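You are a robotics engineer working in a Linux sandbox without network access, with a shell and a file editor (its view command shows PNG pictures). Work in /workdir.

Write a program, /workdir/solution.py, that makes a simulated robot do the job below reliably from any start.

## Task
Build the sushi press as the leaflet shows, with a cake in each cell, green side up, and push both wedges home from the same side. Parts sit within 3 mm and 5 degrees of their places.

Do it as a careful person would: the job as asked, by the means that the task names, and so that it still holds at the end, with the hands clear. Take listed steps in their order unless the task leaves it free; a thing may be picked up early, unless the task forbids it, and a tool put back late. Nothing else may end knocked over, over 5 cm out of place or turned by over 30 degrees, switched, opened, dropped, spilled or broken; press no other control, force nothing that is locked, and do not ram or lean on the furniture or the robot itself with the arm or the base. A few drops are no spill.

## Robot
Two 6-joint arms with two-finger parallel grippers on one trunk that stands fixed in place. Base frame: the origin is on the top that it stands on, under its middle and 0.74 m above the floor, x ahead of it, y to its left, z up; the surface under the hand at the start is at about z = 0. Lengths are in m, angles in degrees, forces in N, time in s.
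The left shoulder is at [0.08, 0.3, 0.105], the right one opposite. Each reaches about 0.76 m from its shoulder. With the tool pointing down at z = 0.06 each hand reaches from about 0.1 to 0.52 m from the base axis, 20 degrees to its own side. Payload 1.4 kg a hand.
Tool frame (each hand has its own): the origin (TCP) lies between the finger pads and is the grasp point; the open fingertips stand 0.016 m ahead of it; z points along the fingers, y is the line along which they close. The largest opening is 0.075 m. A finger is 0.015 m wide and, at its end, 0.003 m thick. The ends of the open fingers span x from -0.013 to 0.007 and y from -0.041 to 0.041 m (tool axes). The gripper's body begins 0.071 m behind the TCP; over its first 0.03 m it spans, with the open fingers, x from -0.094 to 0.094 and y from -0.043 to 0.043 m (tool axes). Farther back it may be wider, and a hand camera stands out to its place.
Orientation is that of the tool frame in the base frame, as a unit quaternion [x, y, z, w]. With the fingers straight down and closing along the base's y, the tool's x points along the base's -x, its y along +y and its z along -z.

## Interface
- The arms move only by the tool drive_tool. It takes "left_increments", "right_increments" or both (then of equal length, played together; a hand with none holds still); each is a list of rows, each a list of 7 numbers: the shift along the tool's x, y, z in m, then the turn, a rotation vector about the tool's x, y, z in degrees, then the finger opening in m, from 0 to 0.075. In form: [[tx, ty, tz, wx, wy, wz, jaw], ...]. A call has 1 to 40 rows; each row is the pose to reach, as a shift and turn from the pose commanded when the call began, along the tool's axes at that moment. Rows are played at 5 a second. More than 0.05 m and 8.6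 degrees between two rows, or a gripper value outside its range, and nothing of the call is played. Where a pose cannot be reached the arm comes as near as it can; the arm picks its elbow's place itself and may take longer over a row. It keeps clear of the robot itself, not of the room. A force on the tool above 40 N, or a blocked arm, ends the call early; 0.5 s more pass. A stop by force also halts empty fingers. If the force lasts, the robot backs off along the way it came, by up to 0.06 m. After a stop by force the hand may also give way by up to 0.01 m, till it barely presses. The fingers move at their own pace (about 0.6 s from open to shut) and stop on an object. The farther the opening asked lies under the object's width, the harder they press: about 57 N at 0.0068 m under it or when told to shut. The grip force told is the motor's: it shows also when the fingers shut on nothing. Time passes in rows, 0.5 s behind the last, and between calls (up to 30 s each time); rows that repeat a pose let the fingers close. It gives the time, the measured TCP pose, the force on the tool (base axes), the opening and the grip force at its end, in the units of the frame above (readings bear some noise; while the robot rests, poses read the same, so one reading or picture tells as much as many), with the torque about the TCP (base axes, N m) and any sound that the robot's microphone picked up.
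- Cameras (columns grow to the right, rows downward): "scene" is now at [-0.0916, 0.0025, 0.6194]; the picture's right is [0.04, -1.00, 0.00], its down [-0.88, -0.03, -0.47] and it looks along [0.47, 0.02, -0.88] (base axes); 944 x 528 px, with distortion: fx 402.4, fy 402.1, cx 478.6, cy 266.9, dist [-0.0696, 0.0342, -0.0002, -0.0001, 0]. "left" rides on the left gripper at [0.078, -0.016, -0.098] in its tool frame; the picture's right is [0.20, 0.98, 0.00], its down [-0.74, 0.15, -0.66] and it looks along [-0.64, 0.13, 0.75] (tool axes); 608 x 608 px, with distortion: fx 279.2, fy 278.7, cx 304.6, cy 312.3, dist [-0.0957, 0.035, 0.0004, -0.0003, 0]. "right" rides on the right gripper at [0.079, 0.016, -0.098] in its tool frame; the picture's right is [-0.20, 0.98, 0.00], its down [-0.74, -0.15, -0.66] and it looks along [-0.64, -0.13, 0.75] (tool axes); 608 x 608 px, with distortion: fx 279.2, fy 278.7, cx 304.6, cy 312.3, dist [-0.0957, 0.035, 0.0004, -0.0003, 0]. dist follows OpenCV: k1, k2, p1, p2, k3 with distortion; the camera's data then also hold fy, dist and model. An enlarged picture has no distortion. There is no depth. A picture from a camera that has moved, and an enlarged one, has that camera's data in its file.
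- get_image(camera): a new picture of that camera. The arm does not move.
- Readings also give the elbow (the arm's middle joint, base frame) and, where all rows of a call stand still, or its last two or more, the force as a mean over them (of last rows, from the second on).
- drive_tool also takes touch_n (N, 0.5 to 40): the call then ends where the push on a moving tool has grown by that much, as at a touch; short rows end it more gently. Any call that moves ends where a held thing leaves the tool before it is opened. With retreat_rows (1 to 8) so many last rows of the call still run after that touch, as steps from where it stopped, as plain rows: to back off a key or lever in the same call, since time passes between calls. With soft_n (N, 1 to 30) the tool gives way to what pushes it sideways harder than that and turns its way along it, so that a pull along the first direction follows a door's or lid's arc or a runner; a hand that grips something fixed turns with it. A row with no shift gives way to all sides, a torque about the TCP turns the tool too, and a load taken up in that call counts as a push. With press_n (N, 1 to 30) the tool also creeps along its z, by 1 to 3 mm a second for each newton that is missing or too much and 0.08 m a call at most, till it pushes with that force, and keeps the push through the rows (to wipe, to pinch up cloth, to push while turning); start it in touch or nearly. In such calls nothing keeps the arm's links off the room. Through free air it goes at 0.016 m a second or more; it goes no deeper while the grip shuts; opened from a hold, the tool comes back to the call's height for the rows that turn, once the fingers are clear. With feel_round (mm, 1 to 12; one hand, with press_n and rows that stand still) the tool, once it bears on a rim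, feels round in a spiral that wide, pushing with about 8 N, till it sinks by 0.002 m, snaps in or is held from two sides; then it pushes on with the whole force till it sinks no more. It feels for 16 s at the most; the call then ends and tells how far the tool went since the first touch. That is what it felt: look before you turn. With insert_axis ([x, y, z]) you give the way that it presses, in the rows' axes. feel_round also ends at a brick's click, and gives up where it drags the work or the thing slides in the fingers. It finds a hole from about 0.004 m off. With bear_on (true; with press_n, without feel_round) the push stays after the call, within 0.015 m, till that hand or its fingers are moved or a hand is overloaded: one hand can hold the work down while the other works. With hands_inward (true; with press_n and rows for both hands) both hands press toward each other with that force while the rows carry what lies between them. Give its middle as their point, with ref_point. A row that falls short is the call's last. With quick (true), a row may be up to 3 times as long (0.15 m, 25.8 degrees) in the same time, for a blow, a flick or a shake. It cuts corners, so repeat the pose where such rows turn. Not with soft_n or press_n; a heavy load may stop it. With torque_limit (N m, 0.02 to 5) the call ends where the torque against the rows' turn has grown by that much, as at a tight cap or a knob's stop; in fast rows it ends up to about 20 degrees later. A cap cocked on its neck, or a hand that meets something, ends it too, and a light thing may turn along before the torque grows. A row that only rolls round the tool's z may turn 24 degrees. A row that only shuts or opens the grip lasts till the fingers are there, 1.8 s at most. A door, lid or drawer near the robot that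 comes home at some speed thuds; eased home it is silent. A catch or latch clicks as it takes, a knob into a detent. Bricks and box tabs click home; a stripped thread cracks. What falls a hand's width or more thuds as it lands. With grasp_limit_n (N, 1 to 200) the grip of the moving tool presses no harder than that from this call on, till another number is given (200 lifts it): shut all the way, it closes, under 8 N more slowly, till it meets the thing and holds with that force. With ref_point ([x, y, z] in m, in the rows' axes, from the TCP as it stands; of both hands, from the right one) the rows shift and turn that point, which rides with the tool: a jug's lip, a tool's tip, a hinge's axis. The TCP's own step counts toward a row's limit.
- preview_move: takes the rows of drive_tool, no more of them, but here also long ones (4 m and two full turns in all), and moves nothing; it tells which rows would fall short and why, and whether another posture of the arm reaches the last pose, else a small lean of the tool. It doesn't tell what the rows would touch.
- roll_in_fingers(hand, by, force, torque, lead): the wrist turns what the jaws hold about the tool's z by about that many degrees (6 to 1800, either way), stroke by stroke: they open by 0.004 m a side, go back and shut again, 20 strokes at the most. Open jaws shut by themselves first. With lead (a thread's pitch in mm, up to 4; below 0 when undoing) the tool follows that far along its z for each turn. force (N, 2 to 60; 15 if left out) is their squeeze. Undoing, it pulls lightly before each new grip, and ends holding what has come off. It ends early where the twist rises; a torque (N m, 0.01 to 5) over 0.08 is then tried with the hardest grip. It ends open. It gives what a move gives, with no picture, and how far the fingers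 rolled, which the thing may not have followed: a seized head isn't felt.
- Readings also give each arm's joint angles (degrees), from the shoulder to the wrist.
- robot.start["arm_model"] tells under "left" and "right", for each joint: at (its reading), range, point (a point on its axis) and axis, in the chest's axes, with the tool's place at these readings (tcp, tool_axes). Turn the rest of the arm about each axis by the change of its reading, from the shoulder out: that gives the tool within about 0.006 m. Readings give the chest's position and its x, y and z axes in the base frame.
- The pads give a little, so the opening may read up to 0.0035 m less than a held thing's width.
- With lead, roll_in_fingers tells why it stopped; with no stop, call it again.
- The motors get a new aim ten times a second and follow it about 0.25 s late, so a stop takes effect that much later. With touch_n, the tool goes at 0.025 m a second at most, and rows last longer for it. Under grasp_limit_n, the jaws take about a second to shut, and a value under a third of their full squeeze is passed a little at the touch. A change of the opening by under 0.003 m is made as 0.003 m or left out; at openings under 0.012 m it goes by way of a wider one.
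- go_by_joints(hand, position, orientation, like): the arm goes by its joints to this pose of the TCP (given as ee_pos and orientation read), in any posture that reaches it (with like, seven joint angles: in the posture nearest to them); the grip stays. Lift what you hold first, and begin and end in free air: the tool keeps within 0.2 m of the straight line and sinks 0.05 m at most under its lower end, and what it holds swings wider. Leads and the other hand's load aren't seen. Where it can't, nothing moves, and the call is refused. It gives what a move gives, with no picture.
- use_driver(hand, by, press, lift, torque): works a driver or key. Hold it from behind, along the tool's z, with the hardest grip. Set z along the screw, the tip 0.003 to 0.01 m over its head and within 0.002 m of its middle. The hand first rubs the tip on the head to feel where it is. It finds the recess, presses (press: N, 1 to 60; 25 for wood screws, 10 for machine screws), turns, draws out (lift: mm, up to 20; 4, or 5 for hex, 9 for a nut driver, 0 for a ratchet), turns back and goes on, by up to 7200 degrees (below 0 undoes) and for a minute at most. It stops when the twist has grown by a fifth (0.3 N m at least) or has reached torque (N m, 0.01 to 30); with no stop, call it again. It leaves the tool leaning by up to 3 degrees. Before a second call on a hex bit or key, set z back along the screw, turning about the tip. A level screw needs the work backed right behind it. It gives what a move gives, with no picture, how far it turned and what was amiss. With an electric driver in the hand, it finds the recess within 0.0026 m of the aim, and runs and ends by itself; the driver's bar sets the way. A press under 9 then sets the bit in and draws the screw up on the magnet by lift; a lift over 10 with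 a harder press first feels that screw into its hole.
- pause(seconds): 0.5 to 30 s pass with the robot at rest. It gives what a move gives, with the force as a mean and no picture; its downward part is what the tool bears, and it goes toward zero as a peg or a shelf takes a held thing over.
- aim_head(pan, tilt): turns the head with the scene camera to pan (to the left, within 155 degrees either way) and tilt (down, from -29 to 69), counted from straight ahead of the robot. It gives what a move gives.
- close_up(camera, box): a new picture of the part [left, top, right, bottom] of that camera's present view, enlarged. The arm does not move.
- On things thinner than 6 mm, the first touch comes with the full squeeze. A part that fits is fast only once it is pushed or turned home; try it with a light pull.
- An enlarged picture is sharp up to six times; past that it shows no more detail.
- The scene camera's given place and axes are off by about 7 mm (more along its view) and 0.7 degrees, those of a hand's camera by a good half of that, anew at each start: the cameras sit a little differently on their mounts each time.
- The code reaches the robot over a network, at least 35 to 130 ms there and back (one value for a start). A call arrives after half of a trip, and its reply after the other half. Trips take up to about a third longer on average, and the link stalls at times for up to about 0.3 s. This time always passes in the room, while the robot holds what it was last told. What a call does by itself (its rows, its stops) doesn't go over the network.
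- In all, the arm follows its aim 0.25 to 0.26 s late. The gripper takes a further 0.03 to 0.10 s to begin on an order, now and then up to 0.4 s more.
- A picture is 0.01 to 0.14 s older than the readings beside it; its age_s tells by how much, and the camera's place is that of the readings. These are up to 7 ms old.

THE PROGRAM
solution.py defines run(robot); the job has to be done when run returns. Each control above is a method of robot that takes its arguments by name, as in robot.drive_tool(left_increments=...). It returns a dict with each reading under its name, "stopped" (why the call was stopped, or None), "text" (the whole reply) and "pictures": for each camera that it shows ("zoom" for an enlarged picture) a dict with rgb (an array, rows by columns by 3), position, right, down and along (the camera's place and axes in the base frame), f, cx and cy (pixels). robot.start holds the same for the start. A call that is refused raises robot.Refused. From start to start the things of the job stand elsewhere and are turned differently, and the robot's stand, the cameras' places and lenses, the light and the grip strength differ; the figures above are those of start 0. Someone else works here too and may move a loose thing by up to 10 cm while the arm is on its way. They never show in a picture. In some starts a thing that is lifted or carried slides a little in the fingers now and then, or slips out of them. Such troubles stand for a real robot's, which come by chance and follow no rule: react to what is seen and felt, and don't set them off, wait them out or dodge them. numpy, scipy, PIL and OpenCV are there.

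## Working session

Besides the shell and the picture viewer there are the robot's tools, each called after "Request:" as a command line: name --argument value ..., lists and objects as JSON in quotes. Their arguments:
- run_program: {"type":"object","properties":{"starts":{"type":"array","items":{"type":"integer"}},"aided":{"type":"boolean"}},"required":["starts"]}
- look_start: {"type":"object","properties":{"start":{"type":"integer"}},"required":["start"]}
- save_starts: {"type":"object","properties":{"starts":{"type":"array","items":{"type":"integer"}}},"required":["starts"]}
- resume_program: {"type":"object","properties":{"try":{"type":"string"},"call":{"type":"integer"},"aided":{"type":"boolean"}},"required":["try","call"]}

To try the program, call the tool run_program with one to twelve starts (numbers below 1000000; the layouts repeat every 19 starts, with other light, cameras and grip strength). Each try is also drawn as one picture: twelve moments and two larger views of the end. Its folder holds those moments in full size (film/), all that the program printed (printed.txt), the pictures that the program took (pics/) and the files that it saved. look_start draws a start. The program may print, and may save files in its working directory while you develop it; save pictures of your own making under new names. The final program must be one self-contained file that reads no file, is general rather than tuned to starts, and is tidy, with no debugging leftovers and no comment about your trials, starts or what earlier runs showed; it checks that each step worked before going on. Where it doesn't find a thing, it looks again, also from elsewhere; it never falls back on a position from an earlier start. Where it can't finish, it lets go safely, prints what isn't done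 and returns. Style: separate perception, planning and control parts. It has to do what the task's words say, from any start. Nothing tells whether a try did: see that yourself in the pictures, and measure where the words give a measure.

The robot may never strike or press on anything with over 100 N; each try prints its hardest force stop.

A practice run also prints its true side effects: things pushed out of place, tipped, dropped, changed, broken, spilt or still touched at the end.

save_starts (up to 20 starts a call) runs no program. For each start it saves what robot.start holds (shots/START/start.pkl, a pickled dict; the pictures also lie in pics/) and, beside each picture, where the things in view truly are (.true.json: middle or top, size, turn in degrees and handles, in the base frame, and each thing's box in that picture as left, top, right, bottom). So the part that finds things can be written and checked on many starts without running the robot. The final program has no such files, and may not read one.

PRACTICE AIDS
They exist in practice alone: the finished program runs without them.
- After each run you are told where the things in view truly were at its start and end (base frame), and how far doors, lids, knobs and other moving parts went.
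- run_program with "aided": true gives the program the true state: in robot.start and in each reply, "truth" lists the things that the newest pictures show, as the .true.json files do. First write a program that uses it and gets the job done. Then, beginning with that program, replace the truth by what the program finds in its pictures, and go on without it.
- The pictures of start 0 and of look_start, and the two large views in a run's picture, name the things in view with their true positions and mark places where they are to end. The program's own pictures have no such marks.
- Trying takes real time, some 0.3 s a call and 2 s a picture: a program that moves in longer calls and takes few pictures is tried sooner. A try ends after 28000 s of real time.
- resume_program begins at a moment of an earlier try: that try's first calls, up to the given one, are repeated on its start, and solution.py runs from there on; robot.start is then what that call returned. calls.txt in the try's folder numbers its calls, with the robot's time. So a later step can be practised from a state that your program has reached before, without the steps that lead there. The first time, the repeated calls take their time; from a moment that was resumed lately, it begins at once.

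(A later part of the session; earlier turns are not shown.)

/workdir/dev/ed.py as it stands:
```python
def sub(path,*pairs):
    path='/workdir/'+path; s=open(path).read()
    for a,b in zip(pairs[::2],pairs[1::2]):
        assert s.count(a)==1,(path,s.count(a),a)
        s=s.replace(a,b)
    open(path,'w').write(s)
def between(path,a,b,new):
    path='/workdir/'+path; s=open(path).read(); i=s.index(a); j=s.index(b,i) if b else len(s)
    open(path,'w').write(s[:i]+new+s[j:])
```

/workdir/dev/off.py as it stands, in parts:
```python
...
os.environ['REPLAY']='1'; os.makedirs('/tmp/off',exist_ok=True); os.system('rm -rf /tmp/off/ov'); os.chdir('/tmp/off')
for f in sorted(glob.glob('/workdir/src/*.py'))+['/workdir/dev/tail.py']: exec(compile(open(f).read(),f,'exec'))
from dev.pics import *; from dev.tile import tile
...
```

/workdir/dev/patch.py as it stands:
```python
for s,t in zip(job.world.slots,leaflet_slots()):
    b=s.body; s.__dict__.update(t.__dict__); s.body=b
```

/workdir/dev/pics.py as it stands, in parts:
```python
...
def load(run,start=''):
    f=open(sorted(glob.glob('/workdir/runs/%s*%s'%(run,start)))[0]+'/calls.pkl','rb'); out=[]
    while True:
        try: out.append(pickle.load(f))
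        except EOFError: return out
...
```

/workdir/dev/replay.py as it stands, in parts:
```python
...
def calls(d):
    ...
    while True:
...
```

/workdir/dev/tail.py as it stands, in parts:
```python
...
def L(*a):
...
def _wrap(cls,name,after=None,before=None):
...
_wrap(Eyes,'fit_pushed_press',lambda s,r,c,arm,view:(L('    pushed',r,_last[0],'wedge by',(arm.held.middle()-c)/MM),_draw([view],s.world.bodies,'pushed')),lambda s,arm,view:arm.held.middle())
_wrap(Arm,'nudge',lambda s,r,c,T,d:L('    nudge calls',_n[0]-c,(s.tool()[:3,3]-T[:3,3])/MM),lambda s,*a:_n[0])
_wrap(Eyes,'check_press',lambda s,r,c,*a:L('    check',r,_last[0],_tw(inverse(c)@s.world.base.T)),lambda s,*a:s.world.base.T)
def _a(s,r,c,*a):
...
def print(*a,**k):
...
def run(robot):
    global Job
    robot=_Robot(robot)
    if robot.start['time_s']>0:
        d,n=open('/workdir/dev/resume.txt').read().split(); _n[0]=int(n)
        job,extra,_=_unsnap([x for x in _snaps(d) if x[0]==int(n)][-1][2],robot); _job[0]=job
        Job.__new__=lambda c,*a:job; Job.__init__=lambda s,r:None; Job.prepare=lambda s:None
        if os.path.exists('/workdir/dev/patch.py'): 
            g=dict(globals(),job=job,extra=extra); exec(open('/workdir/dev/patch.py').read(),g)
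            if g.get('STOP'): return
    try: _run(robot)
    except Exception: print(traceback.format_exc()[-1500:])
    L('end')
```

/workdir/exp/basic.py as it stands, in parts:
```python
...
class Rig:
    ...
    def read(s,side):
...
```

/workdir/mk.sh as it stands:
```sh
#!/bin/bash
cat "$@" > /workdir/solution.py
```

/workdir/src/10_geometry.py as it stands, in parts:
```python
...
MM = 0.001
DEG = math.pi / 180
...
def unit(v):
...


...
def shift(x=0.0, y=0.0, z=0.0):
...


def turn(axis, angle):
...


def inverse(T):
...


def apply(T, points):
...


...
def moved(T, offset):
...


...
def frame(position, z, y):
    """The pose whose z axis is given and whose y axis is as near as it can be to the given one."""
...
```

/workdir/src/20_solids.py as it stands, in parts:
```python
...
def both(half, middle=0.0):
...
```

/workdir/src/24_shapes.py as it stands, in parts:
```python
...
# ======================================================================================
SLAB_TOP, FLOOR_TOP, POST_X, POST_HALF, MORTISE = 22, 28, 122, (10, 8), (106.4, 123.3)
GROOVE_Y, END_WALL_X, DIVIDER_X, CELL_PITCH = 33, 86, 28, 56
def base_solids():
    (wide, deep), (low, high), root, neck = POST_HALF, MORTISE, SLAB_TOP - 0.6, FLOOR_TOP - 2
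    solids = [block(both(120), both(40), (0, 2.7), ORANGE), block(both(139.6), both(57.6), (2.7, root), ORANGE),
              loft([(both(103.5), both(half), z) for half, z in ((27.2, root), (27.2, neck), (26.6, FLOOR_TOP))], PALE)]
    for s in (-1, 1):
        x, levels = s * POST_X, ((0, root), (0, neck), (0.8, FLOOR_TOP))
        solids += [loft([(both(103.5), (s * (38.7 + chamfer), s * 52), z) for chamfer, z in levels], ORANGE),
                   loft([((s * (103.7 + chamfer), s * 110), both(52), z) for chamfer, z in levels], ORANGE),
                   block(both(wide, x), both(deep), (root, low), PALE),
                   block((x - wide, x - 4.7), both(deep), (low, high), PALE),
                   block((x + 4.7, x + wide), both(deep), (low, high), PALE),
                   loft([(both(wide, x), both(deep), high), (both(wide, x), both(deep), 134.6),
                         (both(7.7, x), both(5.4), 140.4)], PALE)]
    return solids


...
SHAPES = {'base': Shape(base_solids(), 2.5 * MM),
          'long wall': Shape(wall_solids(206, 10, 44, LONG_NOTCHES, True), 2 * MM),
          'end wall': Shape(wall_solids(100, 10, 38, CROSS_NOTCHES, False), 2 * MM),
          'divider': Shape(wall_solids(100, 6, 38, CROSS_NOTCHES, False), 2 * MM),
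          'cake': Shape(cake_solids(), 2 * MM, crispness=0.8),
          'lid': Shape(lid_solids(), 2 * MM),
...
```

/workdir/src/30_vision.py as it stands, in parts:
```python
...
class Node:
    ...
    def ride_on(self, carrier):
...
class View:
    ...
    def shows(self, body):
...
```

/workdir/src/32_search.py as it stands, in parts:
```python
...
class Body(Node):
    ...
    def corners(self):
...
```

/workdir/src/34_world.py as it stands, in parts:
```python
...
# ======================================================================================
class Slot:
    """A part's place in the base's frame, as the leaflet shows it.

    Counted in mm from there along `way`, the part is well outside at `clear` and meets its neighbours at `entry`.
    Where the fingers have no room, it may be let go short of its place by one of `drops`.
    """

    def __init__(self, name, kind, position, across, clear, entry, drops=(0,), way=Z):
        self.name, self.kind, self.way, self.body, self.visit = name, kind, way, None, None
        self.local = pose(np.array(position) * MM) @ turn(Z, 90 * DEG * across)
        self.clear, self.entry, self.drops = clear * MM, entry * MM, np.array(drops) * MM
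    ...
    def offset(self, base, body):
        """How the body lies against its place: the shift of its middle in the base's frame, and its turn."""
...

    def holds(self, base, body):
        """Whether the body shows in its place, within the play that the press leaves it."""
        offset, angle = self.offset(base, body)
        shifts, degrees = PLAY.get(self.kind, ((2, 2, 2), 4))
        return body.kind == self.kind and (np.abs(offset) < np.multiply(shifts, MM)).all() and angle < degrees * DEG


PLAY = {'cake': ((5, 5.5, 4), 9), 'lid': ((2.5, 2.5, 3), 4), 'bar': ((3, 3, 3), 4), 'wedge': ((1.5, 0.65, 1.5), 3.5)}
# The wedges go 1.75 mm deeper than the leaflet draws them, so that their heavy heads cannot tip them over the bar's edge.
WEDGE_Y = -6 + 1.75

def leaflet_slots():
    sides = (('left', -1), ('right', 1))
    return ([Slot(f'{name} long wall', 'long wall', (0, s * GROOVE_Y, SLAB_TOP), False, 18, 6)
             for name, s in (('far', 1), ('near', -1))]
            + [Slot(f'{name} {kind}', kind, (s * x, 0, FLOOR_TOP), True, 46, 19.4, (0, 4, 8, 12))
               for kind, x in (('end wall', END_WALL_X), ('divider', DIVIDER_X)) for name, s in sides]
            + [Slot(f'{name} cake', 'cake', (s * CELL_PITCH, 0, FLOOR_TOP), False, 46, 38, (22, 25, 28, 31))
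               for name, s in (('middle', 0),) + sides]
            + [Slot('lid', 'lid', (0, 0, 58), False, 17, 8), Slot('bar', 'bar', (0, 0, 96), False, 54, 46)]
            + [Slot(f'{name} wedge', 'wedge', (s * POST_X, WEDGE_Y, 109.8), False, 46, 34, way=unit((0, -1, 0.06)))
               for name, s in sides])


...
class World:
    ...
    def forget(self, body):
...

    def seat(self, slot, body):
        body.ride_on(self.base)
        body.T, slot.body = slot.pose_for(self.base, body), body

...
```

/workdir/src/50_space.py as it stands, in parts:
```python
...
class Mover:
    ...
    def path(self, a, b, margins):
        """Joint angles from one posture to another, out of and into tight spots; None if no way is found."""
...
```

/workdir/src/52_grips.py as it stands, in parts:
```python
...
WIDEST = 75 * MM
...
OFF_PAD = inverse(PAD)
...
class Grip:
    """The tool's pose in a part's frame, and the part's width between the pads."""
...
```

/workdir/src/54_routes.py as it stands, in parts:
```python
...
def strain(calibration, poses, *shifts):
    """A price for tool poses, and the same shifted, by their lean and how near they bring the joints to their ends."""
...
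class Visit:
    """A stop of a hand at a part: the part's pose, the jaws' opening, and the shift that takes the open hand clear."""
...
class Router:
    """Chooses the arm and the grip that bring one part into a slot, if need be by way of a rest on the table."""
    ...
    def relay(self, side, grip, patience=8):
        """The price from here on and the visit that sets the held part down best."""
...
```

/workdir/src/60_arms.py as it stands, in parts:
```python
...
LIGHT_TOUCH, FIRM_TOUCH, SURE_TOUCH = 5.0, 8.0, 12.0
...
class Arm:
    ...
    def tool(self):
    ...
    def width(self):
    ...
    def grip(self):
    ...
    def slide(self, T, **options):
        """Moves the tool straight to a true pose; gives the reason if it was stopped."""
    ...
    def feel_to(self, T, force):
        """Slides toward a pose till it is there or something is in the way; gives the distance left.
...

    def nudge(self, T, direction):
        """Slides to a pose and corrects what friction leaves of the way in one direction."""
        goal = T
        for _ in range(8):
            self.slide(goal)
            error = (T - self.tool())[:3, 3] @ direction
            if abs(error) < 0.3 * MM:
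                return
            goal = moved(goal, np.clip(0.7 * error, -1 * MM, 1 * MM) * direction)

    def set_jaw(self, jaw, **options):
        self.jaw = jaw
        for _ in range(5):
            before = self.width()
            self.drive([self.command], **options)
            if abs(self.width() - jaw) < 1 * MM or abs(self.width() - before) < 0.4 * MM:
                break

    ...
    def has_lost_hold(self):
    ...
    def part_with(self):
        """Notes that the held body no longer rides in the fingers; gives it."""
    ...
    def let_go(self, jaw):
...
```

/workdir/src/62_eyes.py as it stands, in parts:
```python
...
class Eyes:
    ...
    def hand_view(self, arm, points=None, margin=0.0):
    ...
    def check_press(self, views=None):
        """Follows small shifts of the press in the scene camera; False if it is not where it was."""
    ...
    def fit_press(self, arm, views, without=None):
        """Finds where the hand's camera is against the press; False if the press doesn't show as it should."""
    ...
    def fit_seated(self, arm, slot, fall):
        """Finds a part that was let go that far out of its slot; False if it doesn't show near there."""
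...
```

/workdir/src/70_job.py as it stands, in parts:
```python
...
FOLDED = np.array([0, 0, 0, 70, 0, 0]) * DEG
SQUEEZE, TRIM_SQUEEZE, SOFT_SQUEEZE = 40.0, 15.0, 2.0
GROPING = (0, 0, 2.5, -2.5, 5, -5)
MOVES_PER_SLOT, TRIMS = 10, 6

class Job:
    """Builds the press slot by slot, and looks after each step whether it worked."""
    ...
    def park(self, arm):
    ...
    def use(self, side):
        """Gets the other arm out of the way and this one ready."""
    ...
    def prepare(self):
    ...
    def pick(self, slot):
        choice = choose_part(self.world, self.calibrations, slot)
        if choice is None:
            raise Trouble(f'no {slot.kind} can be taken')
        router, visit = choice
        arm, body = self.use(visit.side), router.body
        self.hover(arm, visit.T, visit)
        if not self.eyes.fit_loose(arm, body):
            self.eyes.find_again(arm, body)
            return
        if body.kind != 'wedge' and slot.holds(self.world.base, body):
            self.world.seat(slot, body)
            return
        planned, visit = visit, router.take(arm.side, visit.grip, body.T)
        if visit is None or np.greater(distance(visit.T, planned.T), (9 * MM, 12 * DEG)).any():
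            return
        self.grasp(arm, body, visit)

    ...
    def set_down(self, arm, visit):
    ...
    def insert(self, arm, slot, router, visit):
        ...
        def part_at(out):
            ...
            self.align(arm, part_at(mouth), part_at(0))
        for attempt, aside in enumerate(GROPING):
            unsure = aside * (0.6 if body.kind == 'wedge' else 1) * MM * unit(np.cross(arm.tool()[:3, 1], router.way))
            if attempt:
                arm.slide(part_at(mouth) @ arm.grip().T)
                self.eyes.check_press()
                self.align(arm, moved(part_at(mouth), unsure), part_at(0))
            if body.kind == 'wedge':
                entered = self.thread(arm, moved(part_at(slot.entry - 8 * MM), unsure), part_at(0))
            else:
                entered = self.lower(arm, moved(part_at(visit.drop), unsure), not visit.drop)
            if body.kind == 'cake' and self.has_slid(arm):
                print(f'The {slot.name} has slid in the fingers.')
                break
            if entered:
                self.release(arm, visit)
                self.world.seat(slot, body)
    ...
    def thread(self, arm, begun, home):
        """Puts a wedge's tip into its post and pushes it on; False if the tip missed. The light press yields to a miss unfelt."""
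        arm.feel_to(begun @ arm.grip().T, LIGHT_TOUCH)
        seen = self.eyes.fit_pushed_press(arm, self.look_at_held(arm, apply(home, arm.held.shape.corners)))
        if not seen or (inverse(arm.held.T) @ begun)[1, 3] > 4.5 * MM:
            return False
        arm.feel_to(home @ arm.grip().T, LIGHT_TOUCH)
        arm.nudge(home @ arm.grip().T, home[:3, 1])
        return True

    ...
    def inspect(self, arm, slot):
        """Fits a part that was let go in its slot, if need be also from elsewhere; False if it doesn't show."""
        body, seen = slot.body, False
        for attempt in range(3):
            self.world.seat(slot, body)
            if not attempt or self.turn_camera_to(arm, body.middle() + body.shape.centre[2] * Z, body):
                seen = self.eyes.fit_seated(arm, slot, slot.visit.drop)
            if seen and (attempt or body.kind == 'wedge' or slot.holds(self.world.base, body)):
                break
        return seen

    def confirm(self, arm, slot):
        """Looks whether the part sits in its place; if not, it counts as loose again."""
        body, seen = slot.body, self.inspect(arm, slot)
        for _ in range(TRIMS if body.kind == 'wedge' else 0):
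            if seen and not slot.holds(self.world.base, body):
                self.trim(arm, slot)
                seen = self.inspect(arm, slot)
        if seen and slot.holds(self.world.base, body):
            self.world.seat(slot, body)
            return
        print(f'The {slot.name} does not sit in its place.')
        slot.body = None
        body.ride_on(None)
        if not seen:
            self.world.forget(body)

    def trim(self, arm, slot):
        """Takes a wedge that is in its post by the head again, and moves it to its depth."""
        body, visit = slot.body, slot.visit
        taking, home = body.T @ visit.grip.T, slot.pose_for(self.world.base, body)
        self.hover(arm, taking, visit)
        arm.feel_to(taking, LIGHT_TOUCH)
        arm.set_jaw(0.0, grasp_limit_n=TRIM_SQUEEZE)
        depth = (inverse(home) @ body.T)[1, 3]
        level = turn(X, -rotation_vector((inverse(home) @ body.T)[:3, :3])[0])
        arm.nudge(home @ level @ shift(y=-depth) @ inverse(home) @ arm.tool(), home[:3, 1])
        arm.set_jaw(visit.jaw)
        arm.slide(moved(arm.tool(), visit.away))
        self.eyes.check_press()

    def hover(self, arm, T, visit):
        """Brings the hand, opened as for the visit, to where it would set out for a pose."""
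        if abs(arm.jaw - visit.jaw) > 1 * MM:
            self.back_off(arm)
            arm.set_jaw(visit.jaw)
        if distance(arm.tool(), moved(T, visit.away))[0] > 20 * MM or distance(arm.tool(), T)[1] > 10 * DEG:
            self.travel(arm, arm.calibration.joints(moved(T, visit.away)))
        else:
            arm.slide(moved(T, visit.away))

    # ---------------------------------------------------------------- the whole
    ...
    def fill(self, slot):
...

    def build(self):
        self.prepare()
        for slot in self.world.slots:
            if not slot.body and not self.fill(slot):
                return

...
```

```bash
cd /workdir && cat dev/ed.py && cat > /tmp/e.py <<'EOF'
import sys; sys.path.insert(0,'/workdir/dev')
from ed import *
J='/workdir/src/70_job.py'
sub('/workdir/src/34_world.py',"'wedge': ((1.5, 0.65, 1.5), 3.5)}","'wedge': ((1.5, 0.8, 1.5), 3.5)}",
 "False, 46, 34, way=unit((0, -1, 0.06)))","False, 46, 34, (3.5,), unit((0, -1, 0.06)))")
sub('/workdir/src/24_shapes.py',"SLAB_TOP, FLOOR_TOP, POST_X, POST_HALF, MORTISE = 22, 28, 122, (10, 8), (106.4, 123.3)",
 "SLAB_TOP, FLOOR_TOP, POST_X, POST_HALF, MORTISE, POST_SHOULDER = 22, 28, 122, (10, 8), (106.4, 123.3), 134.6",
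 "(both(wide, x), both(deep), 134.6),","(both(wide, x), both(deep), POST_SHOULDER),")
open('/workdir/src/54_routes.py','a').write('''

def wedge_squeeze(base, slot, calibration, further):
    """The visit in which one finger bears on the back of a post while the other pushes the wedge to its depth, or further.

    The opening then sets the depth, which the arm alone could not do as finely. The hand stands a little
    short, so that the finger behind the post is sure to touch it.
    """
    along, closing = apply(turn(X, 12 * DEG), np.array([-Z, Y]))
    tip = np.array([slot.local[0, 3], POST_HALF[1] * MM, POST_SHOULDER * MM]) + 8 * MM * along
    jaw = (tip[1] - slot.local[1, 3] - SHAPES['wedge'].low[1] - further) / closing[1]
    pads = tip - (jaw / 2 + 1.3 * MM) * closing - 8 * MM * along
    poses = np.array([base.T @ frame(pads, along, sign * closing) @ OFF_PAD for sign in (1, -1)])
    T, home = poses[strain(calibration, poses, 30 * MM * Z).argmin()], base.T @ slot.local
    return Visit(calibration.side, Grip('wedge', inverse(home) @ T, jaw), home, WIDEST, 30 * MM * Z, 0.0)
''')
between('/workdir/src/60_arms.py',"    def nudge(","    def set_jaw(","")
sub(J,"moved(part_at(slot.entry - 8 * MM), unsure), part_at(0))","moved(part_at(slot.entry - 8 * MM), unsure), part_at(visit.drop))",
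 "        arm.nudge(home @ arm.grip().T, home[:3, 1])\n","",
 "MOVES_PER_SLOT, TRIMS = 10, 6","MOVES_PER_SLOT, PUSHES = 10, 5")
between(J,"    def confirm(","    def hover(",'''    def confirm(self, arm, slot):
        """Looks whether the part sits in its place; if not, it counts as loose again."""
        body, seen = slot.body, self.inspect(arm, slot)
        if seen and body.kind == 'wedge':
            seen = self.drive_home(arm, slot)
        if seen and slot.holds(self.world.base, body):
            self.world.seat(slot, body)
            return
        print(f'The {slot.name} does not sit in its place.')
        slot.body = None
        body.ride_on(None)
        if not seen:
            self.world.forget(body)

    def drive_home(self, arm, slot):
        """Pushes a wedge that is in its post to its depth; False if it no longer shows."""
        base, further = self.world.base, 0.0
        for _ in range(PUSHES):
            if slot.offset(base, slot.body)[0][1] > PLAY['wedge'][0][1] * MM:
                self.draw_back(arm, slot)
            self.squeeze_in(arm, slot, wedge_squeeze(base, slot, arm.calibration, further))
            if not self.inspect(arm, slot):
                return False
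            if slot.holds(base, slot.body):
                break
            further -= np.clip(slot.offset(base, slot.body)[0][1] / 2, -1 * MM, 1 * MM)
        return True

    def squeeze_in(self, arm, slot, visit):
        behind = min(0.0, slot.offset(self.world.base, slot.body)[0][1] + 9 * MM) * visit.part[:3, 1]
        self.hover(arm, moved(visit.T, behind), visit)
        self.eyes.fit_press(arm, [self.eyes.hand_view(arm, slot.body.corners(), 60 * MM)], without=slot.body)
        if arm.feel_to(moved(visit.T, behind), LIGHT_TOUCH) < 4 * MM:
            arm.slide(visit.T)
            for jaw in visit.grip.width + np.array([12, 8, 4, 0]) * MM:
                arm.set_jaw(jaw, grasp_limit_n=GENTLE_SQUEEZE)
            arm.set_jaw(visit.jaw)
        arm.slide(moved(arm.tool(), visit.away))
        self.eyes.check_press()

    def draw_back(self, arm, slot):
        """Takes a wedge that has gone too deep by the head again, and leaves it short of its place."""
        body, visit = slot.body, slot.visit
        taking, way = body.T @ shift(y=-3 * MM) @ visit.grip.T, slot.offset(self.world.base, body)[0][1] + visit.drop
        self.hover(arm, taking, visit)
        arm.feel_to(taking, LIGHT_TOUCH)
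        arm.set_jaw(0.0, grasp_limit_n=GENTLE_SQUEEZE)
        if abs(arm.width() - visit.grip.width) < 2 * MM:
            arm.slide(moved(arm.tool(), -way * body.T[:3, 1]))
            body.T = body.T @ shift(y=-way)
        arm.set_jaw(visit.jaw)
        arm.slide(moved(arm.tool(), visit.away))

''')
sub(J,"SQUEEZE, TRIM_SQUEEZE, SOFT_SQUEEZE = 40.0, 15.0, 2.0","SQUEEZE, GENTLE_SQUEEZE, SOFT_SQUEEZE = 40.0, 15.0, 2.0")
s=open(J).read()
s=s[:s.index("    def build(self):")]+'''    def review(self):
        """Looks again at the wedge that went in first, which work on the other may have moved."""
        slot = next(slot for slot in self.world.slots if slot.kind == 'wedge')
        arm = self.use(slot.visit.side)
        visit = wedge_squeeze(self.world.base, slot, arm.calibration, 0.0)
        self.hover(arm, visit.T, visit)
        if not (self.inspect(arm, slot) and slot.holds(self.world.base, slot.body)):
            self.confirm(arm, slot)

    def build(self):
        self.prepare()
        if all(slot.body or self.fill(slot) for slot in self.world.slots):
            self.review()

    def unload(self, arm):
        """Lays the held part on the table or, if no place is found there, on whatever is under it."""
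        slot = next(slot for slot in self.world.slots if slot.kind == arm.held.kind)
        visit = Router(self.world, self.calibrations, arm.held, slot).relay(arm.side, arm.grip())[1]
        if visit:
            self.set_down(arm, visit)
        else:
            arm.feel_to(moved(arm.tool(), -arm.held.corners()[:, 2].min() * Z), LIGHT_TOUCH)
            arm.let_go(min(arm.width() + 10 * MM, WIDEST))

    def leave(self):
        """Empties both hands and takes them clear."""
        for arm in sorted(self.arms.values(), key=lambda arm: arm.held is None):
            for _ in range(3):
                try:
                    if arm.has_lost_hold():
                        arm.part_with()
                    if arm.held:
                        self.unload(arm)
                    self.park(arm)
                    break
                except Trouble as trouble:
                    print(f'Clearing the {arm.side} hand: {trouble}.')


def run(robot):
    job = Job(robot)
    try:
        job.build()
    except Trouble as trouble:
        print(f'Giving up: {trouble}.')
    job.leave()
    undone = [slot.name for slot in job.world.slots if not slot.body]
    print('Not in place: ' + ', '.join(undone) + '.' if undone else 'The press is built.')
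'''
open(J,'w').write(s)
sub('/workdir/dev/tail.py',"_wrap(Arm,'nudge',lambda s,r,c,T,d:L('    nudge calls',_n[0]-c,(s.tool()[:3,3]-T[:3,3])/MM),lambda s,*a:_n[0])\n","")
EOF
python3 /tmp/e.py && ./mk.sh src/*.py dev/tail.py && python3 -c "import solution" ; cat src/10_geometry.py | head -60; cat dev/resume.txt
```

```text
def sub(path,*pairs):
    path='/workdir/'+path; s=open(path).read()
    for a,b in zip(pairs[::2],pairs[1::2]):
        assert s.count(a)==1,(path,s.count(a),a)
        s=s.replace(a,b)
    open(path,'w').write(s)
def between(path,a,b,new):
    path='/workdir/'+path; s=open(path).read(); i=s.index(a); j=s.index(b,i) if b else len(s)
    open(path,'w').write(s[:i]+new+s[j:])
import functools
import itertools
import math

import cv2
import numpy as np
from scipy import ndimage
from scipy.spatial import ConvexHull
from scipy.spatial.transform import Rotation

# ======================================================================================
# Geometry
# ======================================================================================
MM = 0.001
DEG = math.pi / 180
X, Y, Z = np.eye(3)


def unit(v):
    v = np.asarray(v, float)
    return v / max(np.linalg.norm(v), 1e-12)


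def rotation(vector):
    return cv2.Rodrigues(np.asarray(vector, float))[0]


def rotation_vector(matrix):
    return Rotation.from_matrix(matrix).as_rotvec()


def pose(position=(0, 0, 0), turn=None):
    T = np.eye(4)
    T[:3, 3] = position
    if turn is not None:
        T[:3, :3] = turn
    return T


def shift(x=0.0, y=0.0, z=0.0):
    return pose((x, y, z))


def turn(axis, angle):
    return pose(turn=rotation(np.asarray(axis, float) * angle))


def inverse(T):
    return pose(-T[:3, :3].T @ T[:3, 3], T[:3, :3].T)


def apply(T, points):
    return np.asarray(points) @ T[:3, :3].T + T[:3, 3]


def from_twist(v):
    return pose(v[:3], rotation(v[3:]))


def to_twist(T):
/workdir/runs/022_start1 430Traceback (most recent call last):
  File "/tmp/e.py", line 4, in <module>
    sub('/workdir/src/34_world.py',"'wedge': ((1.5, 0.65, 1.5), 3.5)}","'wedge': ((1.5, 0.8, 1.5), 3.5)}",
    ~~~^^^^^^^^^^^^^^^^^^^^^^^^^^^^^^^^^^^^^^^^^^^^^^^^^^^^^^^^^^^^^^^^^^^^^^^^^^^^^^^^^^^^^^^^^^^^^^^^^^^
     "False, 46, 34, way=unit((0, -1, 0.06)))","False, 46, 34, (3.5,), unit((0, -1, 0.06)))")
     ^^^^^^^^^^^^^^^^^^^^^^^^^^^^^^^^^^^^^^^^^^^^^^^^^^^^^^^^^^^^^^^^^^^^^^^^^^^^^^^^^^^^^^^^
  File "/workdir/dev/ed.py", line 2, in sub
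    path='/workdir/'+path; s=open(path).read()
                             ~~~~^^^^^^
FileNotFoundError: [Errno 2] No such file or directory: '/workdir//workdir/src/34_world.py'
```

```bash
cd /workdir && sed -i "s#path='/workdir/'+path;#path=path if path[0]=='/' else '/workdir/'+path;#" dev/ed.py && python3 /tmp/e.py && ./mk.sh src/*.py dev/tail.py && (cd /tmp && python3 -c "import sys; sys.path.insert(0,'/workdir'); import solution") && echo ok
```

```text
ok
```

Request:
resume_program --try "022_start1" --call 430 --aided true

```text
start 1: the program ran to its end; ended at 1159 s after 116 calls; force stops 0; side effects: none; picture: runs/025_start1/film.png
truly, at the start (base frame, m): sushi press base middle [0.325, 0.01, 0.07], turned -90.0 degrees; long mould wall middle [0.22, 0.307, 0.03], turned -92.0 degrees; thick end wall middle [0.415, 0.505, 0.019], turned -35.0 degrees; thin divider middle [0.38, 0.331, 0.027], turned -2.0 degrees; long mould wall middle [0.278, 0.305, 0.03], turned -92.0 degrees; thick end wall middle [0.479, 0.363, 0.024], turned 174.0 degrees; thin divider middle [0.377, 0.271, 0.027], turned -2.0 degrees; knotweed sushi cake middle [0.215, 0.049, 0.015], turned 142.0 degrees; knotweed sushi cake middle [0.088, -0.145, 0.015], turned -53.0 degrees; knotweed sushi cake middle [0.239, -0.373, 0.023], turned -69.0 degrees; pressing lid middle [0.317, -0.224, 0.027], turned 51.0 degrees; cross bar middle [0.206, -0.491, 0.007], turned -162.0 degrees; wedge middle [0.463, -0.3, 0.018], turned -38.0 degrees; wedge middle [0.431, -0.103, 0.01], turned 165.0 degrees; sushi mould board middle [0.32, 0.303, 0.008], turned -92.0 degrees; sushi cake board middle [0.315, -0.292, 0.004], turned -90.0 degrees
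truly, at the end (base frame, m): sushi press base middle [0.325, 0.01, 0.07], turned -90.0 degrees; long mould wall middle [0.357, 0.009, 0.044], turned 90.0 degrees; thick end wall middle [0.325, 0.096, 0.047], turned 180.0 degrees; thin divider middle [0.324, -0.019, 0.047], turned 0.0 degrees; long mould wall middle [0.291, 0.009, 0.044], turned 90.0 degrees; thick end wall middle [0.325, -0.077, 0.047], turned 180.0 degrees; thin divider middle [0.325, 0.037, 0.047], turned 0.0 degrees; knotweed sushi cake middle [0.325, 0.066, 0.043], turned 90.0 degrees; knotweed sushi cake middle [0.325, 0.008, 0.043], turned -90.0 degrees; pressing lid middle [0.325, 0.008, 0.077], turned 90.0 degrees; cross bar middle [0.325, 0.01, 0.103], turned -90.0 degrees; wedge middle [0.32, -0.112, 0.12], turned -90.0 degrees; wedge middle [0.321, 0.132, 0.12], turned -88.0 degrees; blue tea bowl middle [-0.023, -0.72, 0.023], turned -90.0 degrees; blue tea bowl middle [0.073, -0.688, 0.023], turned -90.0 degrees; side-handled teapot middle [0.028, -0.803, 0.031], turned -90.0 degrees
The press is built.
```

```bash
cd /workdir && grep -v "drive " runs/025_start1/dev.txt | cut -c1-170 | grep -E "seated|shut|PICK|PUT|!!|end|check|feel" | tail -70
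```

```text
   1  926 #430 PICK left wedge left w14 tilt 29 cam-low jaw 26 g0.7 c0.3 drop None at [436.7 -83.9  22. ] 
  12  961 #441     feel_to left 2.5 [0.5 0.1 2.4] 0.2 deg
  12  962 #442     feel_to left 2.5 [-0.1 -1.   2.3] 0.3 deg
  13  964 #444     shut {'grasp_limit_n': 40.0} w 13.2 N 40.1
  17  966 #447     check True 0.57/2314 [0. 0. 0. 0. 0. 0.]
  17  966 #447 PUT left w14 tilt 30 cam-low jaw 24 g0.0 c0.5 drop 0.0035 at [295.7 130.5 133.3]
  27  981 #453     feel_to left 1.5 [-0.4 -0.5 -1.3] 0.3 deg
  28  983 #454     feel_to left 1.7 [ 0.3  1.7 -0.4] 0.3 deg
  32  987 #456     feel_to left 1.3 [-1.   0.7 -0.6] 0.5 deg
  35  989 #459     seated True 0.81/171 [ 0.4 -6.2  0.4] TRUE [ 0.  -6.8  0.3] 6.7 deg err [-0.2 -2.2  0.2] yaw -89/-90 tilt 7/7
  42 1002 #464     feel_to left 0.5 [-0.5 -0.1 -0. ] 0.2 deg
  43 1005 #466     shut {'grasp_limit_n': 15.0} w 57.1 N 0.1
  43 1007 #468     shut {'grasp_limit_n': 15.0} w 54.1 N 0.0
  44 1008 #469     shut {'grasp_limit_n': 15.0} w 47.9 N 0.1
  45 1009 #470     shut {'grasp_limit_n': 15.0} w 44.9 N 0.1
  48 1012 #473     check True 0.54/2474 [0. 0. 0. 0. 0. 0.]
  51 1012 #474     seated True 0.35/196 [-0.1 -0.2 -0.1] TRUE [0.  0.2 0.3] 1.4 deg err [-1.3 -1.7 -0.4] yaw -89/-89 tilt 1/0
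  52 1012 #474 PICK right wedge right w14 tilt 15 cam-low jaw 32 g1.2 c0.6 drop None at [ 458.2 -322.    28.7] 
  61 1042 #483 PICK right wedge right w14 tilt 15 cam-low jaw 32 g0.7 c0.3 drop None at [ 449.9 -320.    29.4] 
  64 1047 #487     feel_to left 1.7 [-1.1  1.   1. ] 0.1 deg
  64 1048 #488     feel_to left 1.3 [-0.7  1.   0.4] 0.1 deg
  65 1051 #490     shut {'grasp_limit_n': 40.0} w 13.2 N 39.1
  69 1052 #493     check True 0.51/2858 [0. 0. 0. 0. 0. 0.]
  69 1052 #493 PUT right w14 tilt 15 cam-low jaw 24 g0.0 c0.1 drop 0.0035 at [ 292.5 -113.9  132.6]
  78 1067 #499     feel_to left 2.2 [-1.8  0.   1.3] 0.3 deg
  80 1069 #501     feel_to left 1.5 [-1.1 -0.4  1. ] 0.3 deg
  83 1072 #503     feel_to left 1.8 [-1.6 -0.3  0.8] 0.1 deg
  84 1073 #504     feel_to left 0.7 [-0.2 -0.2 -0.6] 0.2 deg
  89 1077 #506     feel_to left 1.8 [-1.7 -0.2  0. ] 0.6 deg
  92 1079 #509     seated True 0.71/182 [-0.2 -6.3  0.6] TRUE [ 0.  -5.8  1.3] 5.9 deg err [-0.8 -1.7 -0.7] yaw -90/-90 tilt 6/7
  98 1092 #514     feel_to left 1.0 [ 1.   0.1 -0.1] 0.5 deg
  98 1094 #516     shut {'grasp_limit_n': 15.0} w 57.1 N 0.0
  99 1096 #518     shut {'grasp_limit_n': 15.0} w 54.1 N 0.1
  99 1098 #520     shut {'grasp_limit_n': 15.0} w 47.9 N 0.0
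 100 1099 #521     shut {'grasp_limit_n': 15.0} w 44.9 N 0.0
 103 1102 #524     check True 0.48/2622 [0. 0. 0. 0. 0. 0.]
 106 1102 #525     seated True 0.65/228 [ 0.1 -0.7  0. ] TRUE [ 0.  -0.8  0.3] 0.8 deg err [-0.2 -2.  -0.2] yaw -90/-90 tilt 1/0
 115 1126 #530     seated True 0.75/196 [ 0.1 -4.2  0.7] TRUE [ 0.  -4.8  1.3] 6.3 deg err [-0.3 -2.  -0.6] yaw -87/-87 tilt 6/6
 118 1126 #531     seated True 0.74/198 [ 0.2 -4.2  0.7] TRUE [ 0.  -4.8  1.3] 6.3 deg err [-0.3 -2.  -0.6] yaw -87/-87 tilt 6/6
 121 1135 #534     feel_to left 0.8 [-0.7 -0.   0.3] 0.2 deg
 121 1138 #536     shut {'grasp_limit_n': 15.0} w 57.1 N 0.0
 122 1140 #538     shut {'grasp_limit_n': 15.0} w 54.1 N 0.1
 123 1141 #539     shut {'grasp_limit_n': 15.0} w 47.9 N 0.0
 123 1142 #540     shut {'grasp_limit_n': 15.0} w 44.9 N 0.4
 126 1145 #543     check True 0.52/2582 [0. 0. 0. 0. 0. 0.]
 129 1145 #544     seated True 0.64/226 [-0.2  0.4 -0.1] TRUE [0.  0.2 0.3] 2.5 deg err [-0.7 -1.7 -0.3] yaw -88/-88 tilt 1/0
 133 1159 #546 !! The press is built.
 133 1159 #546 end
```

```bash
cd /workdir && cat > dev/wt.py <<'EOF'
import pickle,sys,numpy as np
f=open(sys.argv[1]+'/calls.pkl','rb'); n=int(sys.argv[2])-1; last=None
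while True:
    try: name,kw,rep=pickle.load(f)
    except EOFError: break
    n+=1
    if name=='close_up' and rep.get('truth'):
        t=[(x['name'][:3],[round(c*1000) for c in x['centre']],x['yaw'],x['tilt']) for x in rep['truth'] if x['name'] in('wedge','cross bar','sushi press base') and x['centre'][2]>.06]
        t=sorted(t,key=lambda x:(x[0],x[1][1]))
        print(n,rep.get('time_s'),kw['camera'],*t)
EOF
python3 dev/wt.py runs/025_start1 430; python3 dev/wt.py runs/024_start1 430 | tail -22
```

```text
438 None left ('cro', [325, 10, 103], -90.0, 0) ('sus', [325, 10, 70], -90.0, 0)
446 None left ('cro', [325, 10, 103], -90.0, 0) ('sus', [325, 10, 70], -90.0, 0)
447 None scene ('cro', [325, 10, 103], -90.0, 0) ('sus', [325, 10, 70], -90.0, 0)
452 None left ('cro', [325, 10, 103], -90.0, 0) ('sus', [325, 10, 70], -90.0, 0) ('wed', [274, 132, 121], -91.0, 1)
455 None left ('cro', [325, 10, 103], -90.0, 0) ('sus', [325, 10, 70], -90.0, 0) ('wed', [293, 133, 122], -90.0, 1)
459 None left ('cro', [325, 10, 103], -90.0, 0) ('sus', [325, 10, 70], -90.0, 0) ('wed', [314, 132, 120], -90.0, 7)
463 None left ('cro', [325, 10, 103], -90.0, 0) ('sus', [325, 10, 70], -90.0, 0) ('wed', [314, 132, 120], -90.0, 7)
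473 None scene ('cro', [325, 10, 103], -90.0, 0) ('sus', [325, 10, 70], -90.0, 0) ('wed', [321, 132, 120], -89.0, 0)
474 None left ('cro', [325, 10, 103], -90.0, 0) ('sus', [325, 10, 70], -90.0, 0) ('wed', [321, 132, 120], -89.0, 0)
483 None right ('cro', [325, 10, 103], -90.0, 0) ('sus', [325, 10, 70], -90.0, 0) ('wed', [321, 132, 120], -89.0, 0)
485 None right ('cro', [325, 10, 103], -90.0, 0) ('sus', [325, 10, 70], -90.0, 0) ('wed', [321, 132, 120], -89.0, 0)
492 None right ('cro', [325, 10, 103], -90.0, 0) ('sus', [325, 10, 70], -90.0, 0) ('wed', [321, 132, 120], -89.0, 0)
493 None scene ('cro', [325, 10, 103], -90.0, 0) ('sus', [325, 10, 70], -90.0, 0) ('wed', [321, 132, 120], -89.0, 0)
498 None right ('cro', [325, 10, 103], -90.0, 0) ('sus', [325, 10, 70], -90.0, 0) ('wed', [271, -113, 124], -90.0, 0) ('wed', [321, 132, 120], -89.0, 0)
500 None right ('cro', [325, 10, 103], -90.0, 0) ('sus', [325, 10, 70], -90.0, 0) ('wed', [273, -112, 122], -90.0, 1) ('wed', [321, 132, 120], -89.0, 0)
502 None right ('cro', [325, 10, 103], -90.0, 0) ('sus', [325, 10, 70], -90.0, 0) ('wed', [275, -113, 122], -90.0, 1) ('wed', [321, 132, 120], -89.0, 0)
505 None right ('cro', [325, 10, 103], -90.0, 0) ('sus', [325, 10, 70], -90.0, 0) ('wed', [295, -113, 119], -90.0, 1) ('wed', [319, 132, 121], -89.0, 0)
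509 None right ('cro', [325, 10, 103], -90.0, 0) ('sus', [325, 10, 70], -90.0, 0) ('wed', [315, -112, 121], -90.0, 7) ('wed', [317, 132, 121], -87.0, 6)
513 None right ('cro', [325, 10, 103], -90.0, 0) ('sus', [325, 10, 70], -90.0, 0) ('wed', [315, -112, 121], -90.0, 7) ('wed', [317, 132, 121], -87.0, 6)
524 None scene ('cro', [325, 10, 103], -90.0, 0) ('sus', [325, 10, 70], -90.0, 0) ('wed', [320, -112, 120], -90.0, 0) ('wed', [316, 132, 121], -87.0, 6)
525 None right ('cro', [325, 10, 103], -90.0, 0) ('sus', [325, 10, 70], -90.0, 0) ('wed', [320, -112, 120], -90.0, 0) ('wed', [316, 132, 121], -87.0, 6)
530 None left ('cro', [325, 10, 103], -90.0, 0) ('sus', [325, 10, 70], -90.0, 0) ('wed', [320, -112, 120], -90.0, 0) ('wed', [316, 132, 121], -87.0, 6)
531 None left ('cro', [325, 10, 103], -90.0, 0) ('sus', [325, 10, 70], -90.0, 0) ('wed', [320, -112, 120], -90.0, 0) ('wed', [316, 132, 121], -87.0, 6)
533 None left ('cro', [325, 10, 103], -90.0, 0) ('sus', [325, 10, 70], -90.0, 0) ('wed', [320, -112, 120], -90.0, 0) ('wed', [316, 132, 121], -87.0, 6)
543 None scene ('cro', [325, 10, 103], -90.0, 0) ('sus', [325, 10, 70], -90.0, 0) ('wed', [320, -112, 120], -90.0, 0) ('wed', [321, 132, 120], -88.0, 0)
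544 None left ('cro', [325, 10, 103], -90.0, 0) ('sus', [325, 10, 70], -90.0, 0) ('wed', [320, -112, 120], -90.0, 0) ('wed', [321, 132, 120], -88.0, 0)
437 None left ('cro', [325, 10, 103], -90.0, 0) ('sus', [325, 10, 70], -90.0, 0)
446 None left ('cro', [325, 10, 103], -90.0, 0) ('sus', [325, 10, 70], -90.0, 0)
447 None scene ('cro', [325, 10, 103], -90.0, 0) ('sus', [325, 10, 70], -90.0, 0)
452 None left ('cro', [325, 10, 103], -90.0, 0) ('sus', [325, 10, 70], -90.0, 0) ('wed', [273, 132, 122], -91.0, 1)
455 None left ('cro', [325, 10, 103], -90.0, 0) ('sus', [325, 10, 70], -90.0, 0) ('wed', [293, 132, 121], -90.0, 1)
465 None left ('cro', [325, 10, 103], -90.0, 0) ('sus', [325, 10, 70], -90.0, 0) ('wed', [318, 132, 121], -90.0, 6)
480 None scene ('cro', [325, 10, 103], -90.0, 0) ('sus', [325, 10, 70], -90.0, 0) ('wed', [320, 132, 120], -90.0, 0)
481 None left ('cro', [325, 10, 103], -90.0, 0) ('sus', [325, 10, 70], -90.0, 0) ('wed', [320, 132, 120], -90.0, 0)
491 None right ('cro', [325, 10, 103], -90.0, 0) ('sus', [325, 10, 70], -90.0, 0) ('wed', [320, 132, 120], -90.0, 0)
493 None right ('cro', [325, 10, 103], -90.0, 0) ('sus', [325, 10, 70], -90.0, 0) ('wed', [320, 132, 120], -90.0, 0)
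500 None right ('cro', [325, 10, 103], -90.0, 0) ('sus', [325, 10, 70], -90.0, 0) ('wed', [320, 132, 120], -90.0, 0)
501 None scene ('cro', [325, 10, 103], -90.0, 0) ('sus', [325, 10, 70], -90.0, 0) ('wed', [320, 132, 120], -90.0, 0)
506 None right ('cro', [325, 10, 103], -90.0, 0) ('sus', [325, 10, 70], -90.0, 0) ('wed', [273, -112, 124], -90.0, 0) ('wed', [320, 132, 120], -90.0, 0)
508 None right ('cro', [325, 10, 103], -90.0, 0) ('sus', [325, 10, 70], -90.0, 0) ('wed', [275, -112, 121], -90.0, 1) ('wed', [320, 132, 120], -90.0, 0)
511 None right ('cro', [325, 10, 103], -90.0, 0) ('sus', [325, 10, 70], -90.0, 0) ('wed', [293, -112, 121], -90.0, 1) ('wed', [320, 132, 120], -90.0, 0)
523 None right ('cro', [325, 10, 103], -90.0, 0) ('sus', [325, 10, 70], -90.0, 0) ('wed', [323, -111, 120], -90.0, 0) ('wed', [317, 132, 121], -88.0, 6)
538 None scene ('cro', [325, 10, 103], -90.0, 0) ('sus', [325, 10, 70], -90.0, 0) ('wed', [322, -111, 120], -90.0, 0) ('wed', [317, 132, 121], -88.0, 6)
539 None right ('cro', [325, 10, 103], -90.0, 0) ('sus', [325, 10, 70], -90.0, 0) ('wed', [322, -111, 120], -90.0, 0) ('wed', [317, 132, 121], -88.0, 6)
551 None scene ('cro', [325, 10, 103], -90.0, 0) ('sus', [325, 10, 70], -90.0, 0) ('wed', [320, -112, 120], -90.0, 0) ('wed', [317, 132, 121], -88.0, 6)
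552 None right ('cro', [325, 10, 103], -90.0, 0) ('sus', [325, 10, 70], -90.0, 0) ('wed', [320, -112, 120], -90.0, 0) ('wed', [317, 132, 121], -88.0, 6)
```

```bash
cd /workdir && cat > /tmp/e.py <<'EOF'
import sys; sys.path.insert(0,'/workdir/dev')
from ed import *
J='src/70_job.py'
between('src/34_world.py',"    def holds(","# The wedges go",'''    def holds(self, base, body, plays=PLAY):
        """Whether the body shows in its place, within the play that the press leaves it."""
        offset, angle = self.offset(base, body)
        shifts, degrees = plays.get(self.kind, ((2, 2, 2), 4))
        return body.kind == self.kind and (np.abs(offset) < np.multiply(shifts, MM)).all() and angle < degrees * DEG

    def has_taken(self, base, body):
        """The same, but a wedge need only be in its post."""
        return self.holds(base, body, {**PLAY, 'wedge': ((4, 20, 5), 14)})


''')
s=open('/workdir/src/34_world.py').read()
i=s.index("# The wedges go"); j=s.index("def leaflet_slots")
blk=s[i:j].rstrip()+'\n'; s=s[:i]+s[j:]
s=s.replace("class Slot:","PLAY = {'cake': ((5, 5.5, 4), 9), 'lid': ((2.5, 2.5, 3), 4), 'bar': ((3, 3, 3), 4), 'wedge': ((1.5, 0.8, 1.5), 3.8)}\n"+blk+"\n\nclass Slot:")
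s=s.replace("    def seat(self, slot, body):","""    def unfinished(self):
        return [slot for slot in self.slots if not (slot.body and slot.holds(self.base, slot.body))]

    def seat(self, slot, body):""")
open('/workdir/src/34_world.py','w').write(s)
sub(J,"""        if body.kind != 'wedge' and slot.holds(self.world.base, body):
            self.world.seat(slot, body)
""","""        if slot.has_taken(self.world.base, body):
            self.world.seat(slot, body)
            slot.visit = visit
""","if seen and (attempt or body.kind == 'wedge' or slot.holds(self.world.base, body)):","if seen and (attempt or slot.has_taken(self.world.base, body)):",
"self.eyes.fit_seated(arm, slot, slot.visit.drop)","self.eyes.fit_seated(arm, slot, slot.visit.drop or 0.0)",
"[0][1] + visit.drop","[0][1] + slot.drops[0]")
between(J,"    def confirm(","    def squeeze_in(",'''    def confirm(self, arm, slot):
        """Looks whether the part has gone into its place; if not, it counts as loose again."""
        body, seen = slot.body, self.inspect(arm, slot)
        if seen and slot.has_taken(self.world.base, body):
            if body.kind != 'wedge':
                self.world.seat(slot, body)
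            return True
        print(f'The {slot.name} does not sit in its place.')
        slot.body = None
        body.ride_on(None)
        if not seen:
            self.world.forget(body)
        return False

    # ---------------------------------------------------------------- the wedges
    def drive_home(self, slot):
        """Looks at a wedge in its post and pushes it to its depth; True if it was there already."""
        arm, base, further = self.use(slot.visit.side), self.world.base, 0.0
        visit = wedge_squeeze(base, slot, arm.calibration, further)
        self.hover(arm, visit.T, visit)
        for push in range(PUSHES):
            if not self.confirm(arm, slot):
                return False
            if slot.holds(base, slot.body):
                return push == 0
            depth = slot.offset(base, slot.body)[0][1]
            further -= np.clip(depth / 2, -1 * MM, 1 * MM) * bool(push)
            if depth > PLAY['wedge'][0][1] * MM:
                self.draw_back(arm, slot)
            self.squeeze_in(arm, slot, wedge_squeeze(base, slot, arm.calibration, further))
        self.confirm(arm, slot)
        return False

''')
between(J,"    def review(","    def unload(",'''    def build(self):
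        """Fills the slots in their order. Work on one wedge can loosen the other, so they are seen to in turn."""
        self.prepare()
        wedges = [slot for slot in self.world.slots if slot.kind == 'wedge']
        for round_ in range(1, 2 * PUSHES):
            if not all(slot.body or self.fill(slot) for slot in self.world.slots):
                return
            try:
                if self.drive_home(wedges[round_ % 2]) and round_ > 1 and not self.world.unfinished():
                    return
            except Trouble as trouble:
                print(f'Pushing a wedge home: {trouble}.')

''')
sub(J,"undone = [slot.name for slot in job.world.slots if not slot.body]","undone = [slot.name for slot in job.world.unfinished()]",
"MOVES_PER_SLOT, PUSHES = 10, 5","MOVES_PER_SLOT, PUSHES = 10, 4")
EOF
python3 /tmp/e.py && ./mk.sh src/*.py dev/tail.py && (cd /tmp && python3 -c "import sys; sys.path.insert(0,'/workdir'); import solution") && echo ok; sed -n 1,45p src/34_world.py | cut -c1-150
```

```text
ok

# ======================================================================================
# Perception: what is known of the table
# ======================================================================================
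PLAY = {'cake': ((5, 5.5, 4), 9), 'lid': ((2.5, 2.5, 3), 4), 'bar': ((3, 3, 3), 4), 'wedge': ((1.5, 0.8, 1.5), 3.8)}
# The wedges go 1.75 mm deeper than the leaflet draws them, so that their heavy heads cannot tip them over the bar's edge.
WEDGE_Y = -6 + 1.75


class Slot:
    """A part's place in the base's frame, as the leaflet shows it.

    Counted in mm from there along `way`, the part is well outside at `clear` and meets its neighbours at `entry`.
    Where the fingers have no room, it may be let go short of its place by one of `drops`.
    """

    def __init__(self, name, kind, position, across, clear, entry, drops=(0,), way=Z):
        self.name, self.kind, self.way, self.body, self.visit = name, kind, way, None, None
        self.local = pose(np.array(position) * MM) @ turn(Z, 90 * DEG * across)
        self.clear, self.entry, self.drops = clear * MM, entry * MM, np.array(drops) * MM

    def poses(self, base, out=0.0):
        """The equivalent poses of the part, that far out of its place."""
        return [base.T @ moved(self.local, out * self.way) @ flip for flip in symmetries(self.kind)]

    def pose_for(self, base, body):
        return min(self.poses(base), key=lambda T: distance(T, body.T)[1])

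    def offset(self, base, body):
        """How the body lies against its place: the shift of its middle in the base's frame, and its turn."""
        T = self.pose_for(base, body)
        return (body.middle() - apply(T, body.shape.centre)) @ base.T[:3, :3], distance(T, body.T)[1]

    def holds(self, base, body, plays=PLAY):
        """Whether the body shows in its place, within the play that the press leaves it."""
        offset, angle = self.offset(base, body)
        shifts, degrees = plays.get(self.kind, ((2, 2, 2), 4))
        return body.kind == self.kind and (np.abs(offset) < np.multiply(shifts, MM)).all() and angle < degrees * DEG

    def has_taken(self, base, body):
        """The same, but a wedge need only be in its post."""
        return self.holds(base, body, {**PLAY, 'wedge': ((4, 20, 5), 14)})


def leaflet_slots():
```

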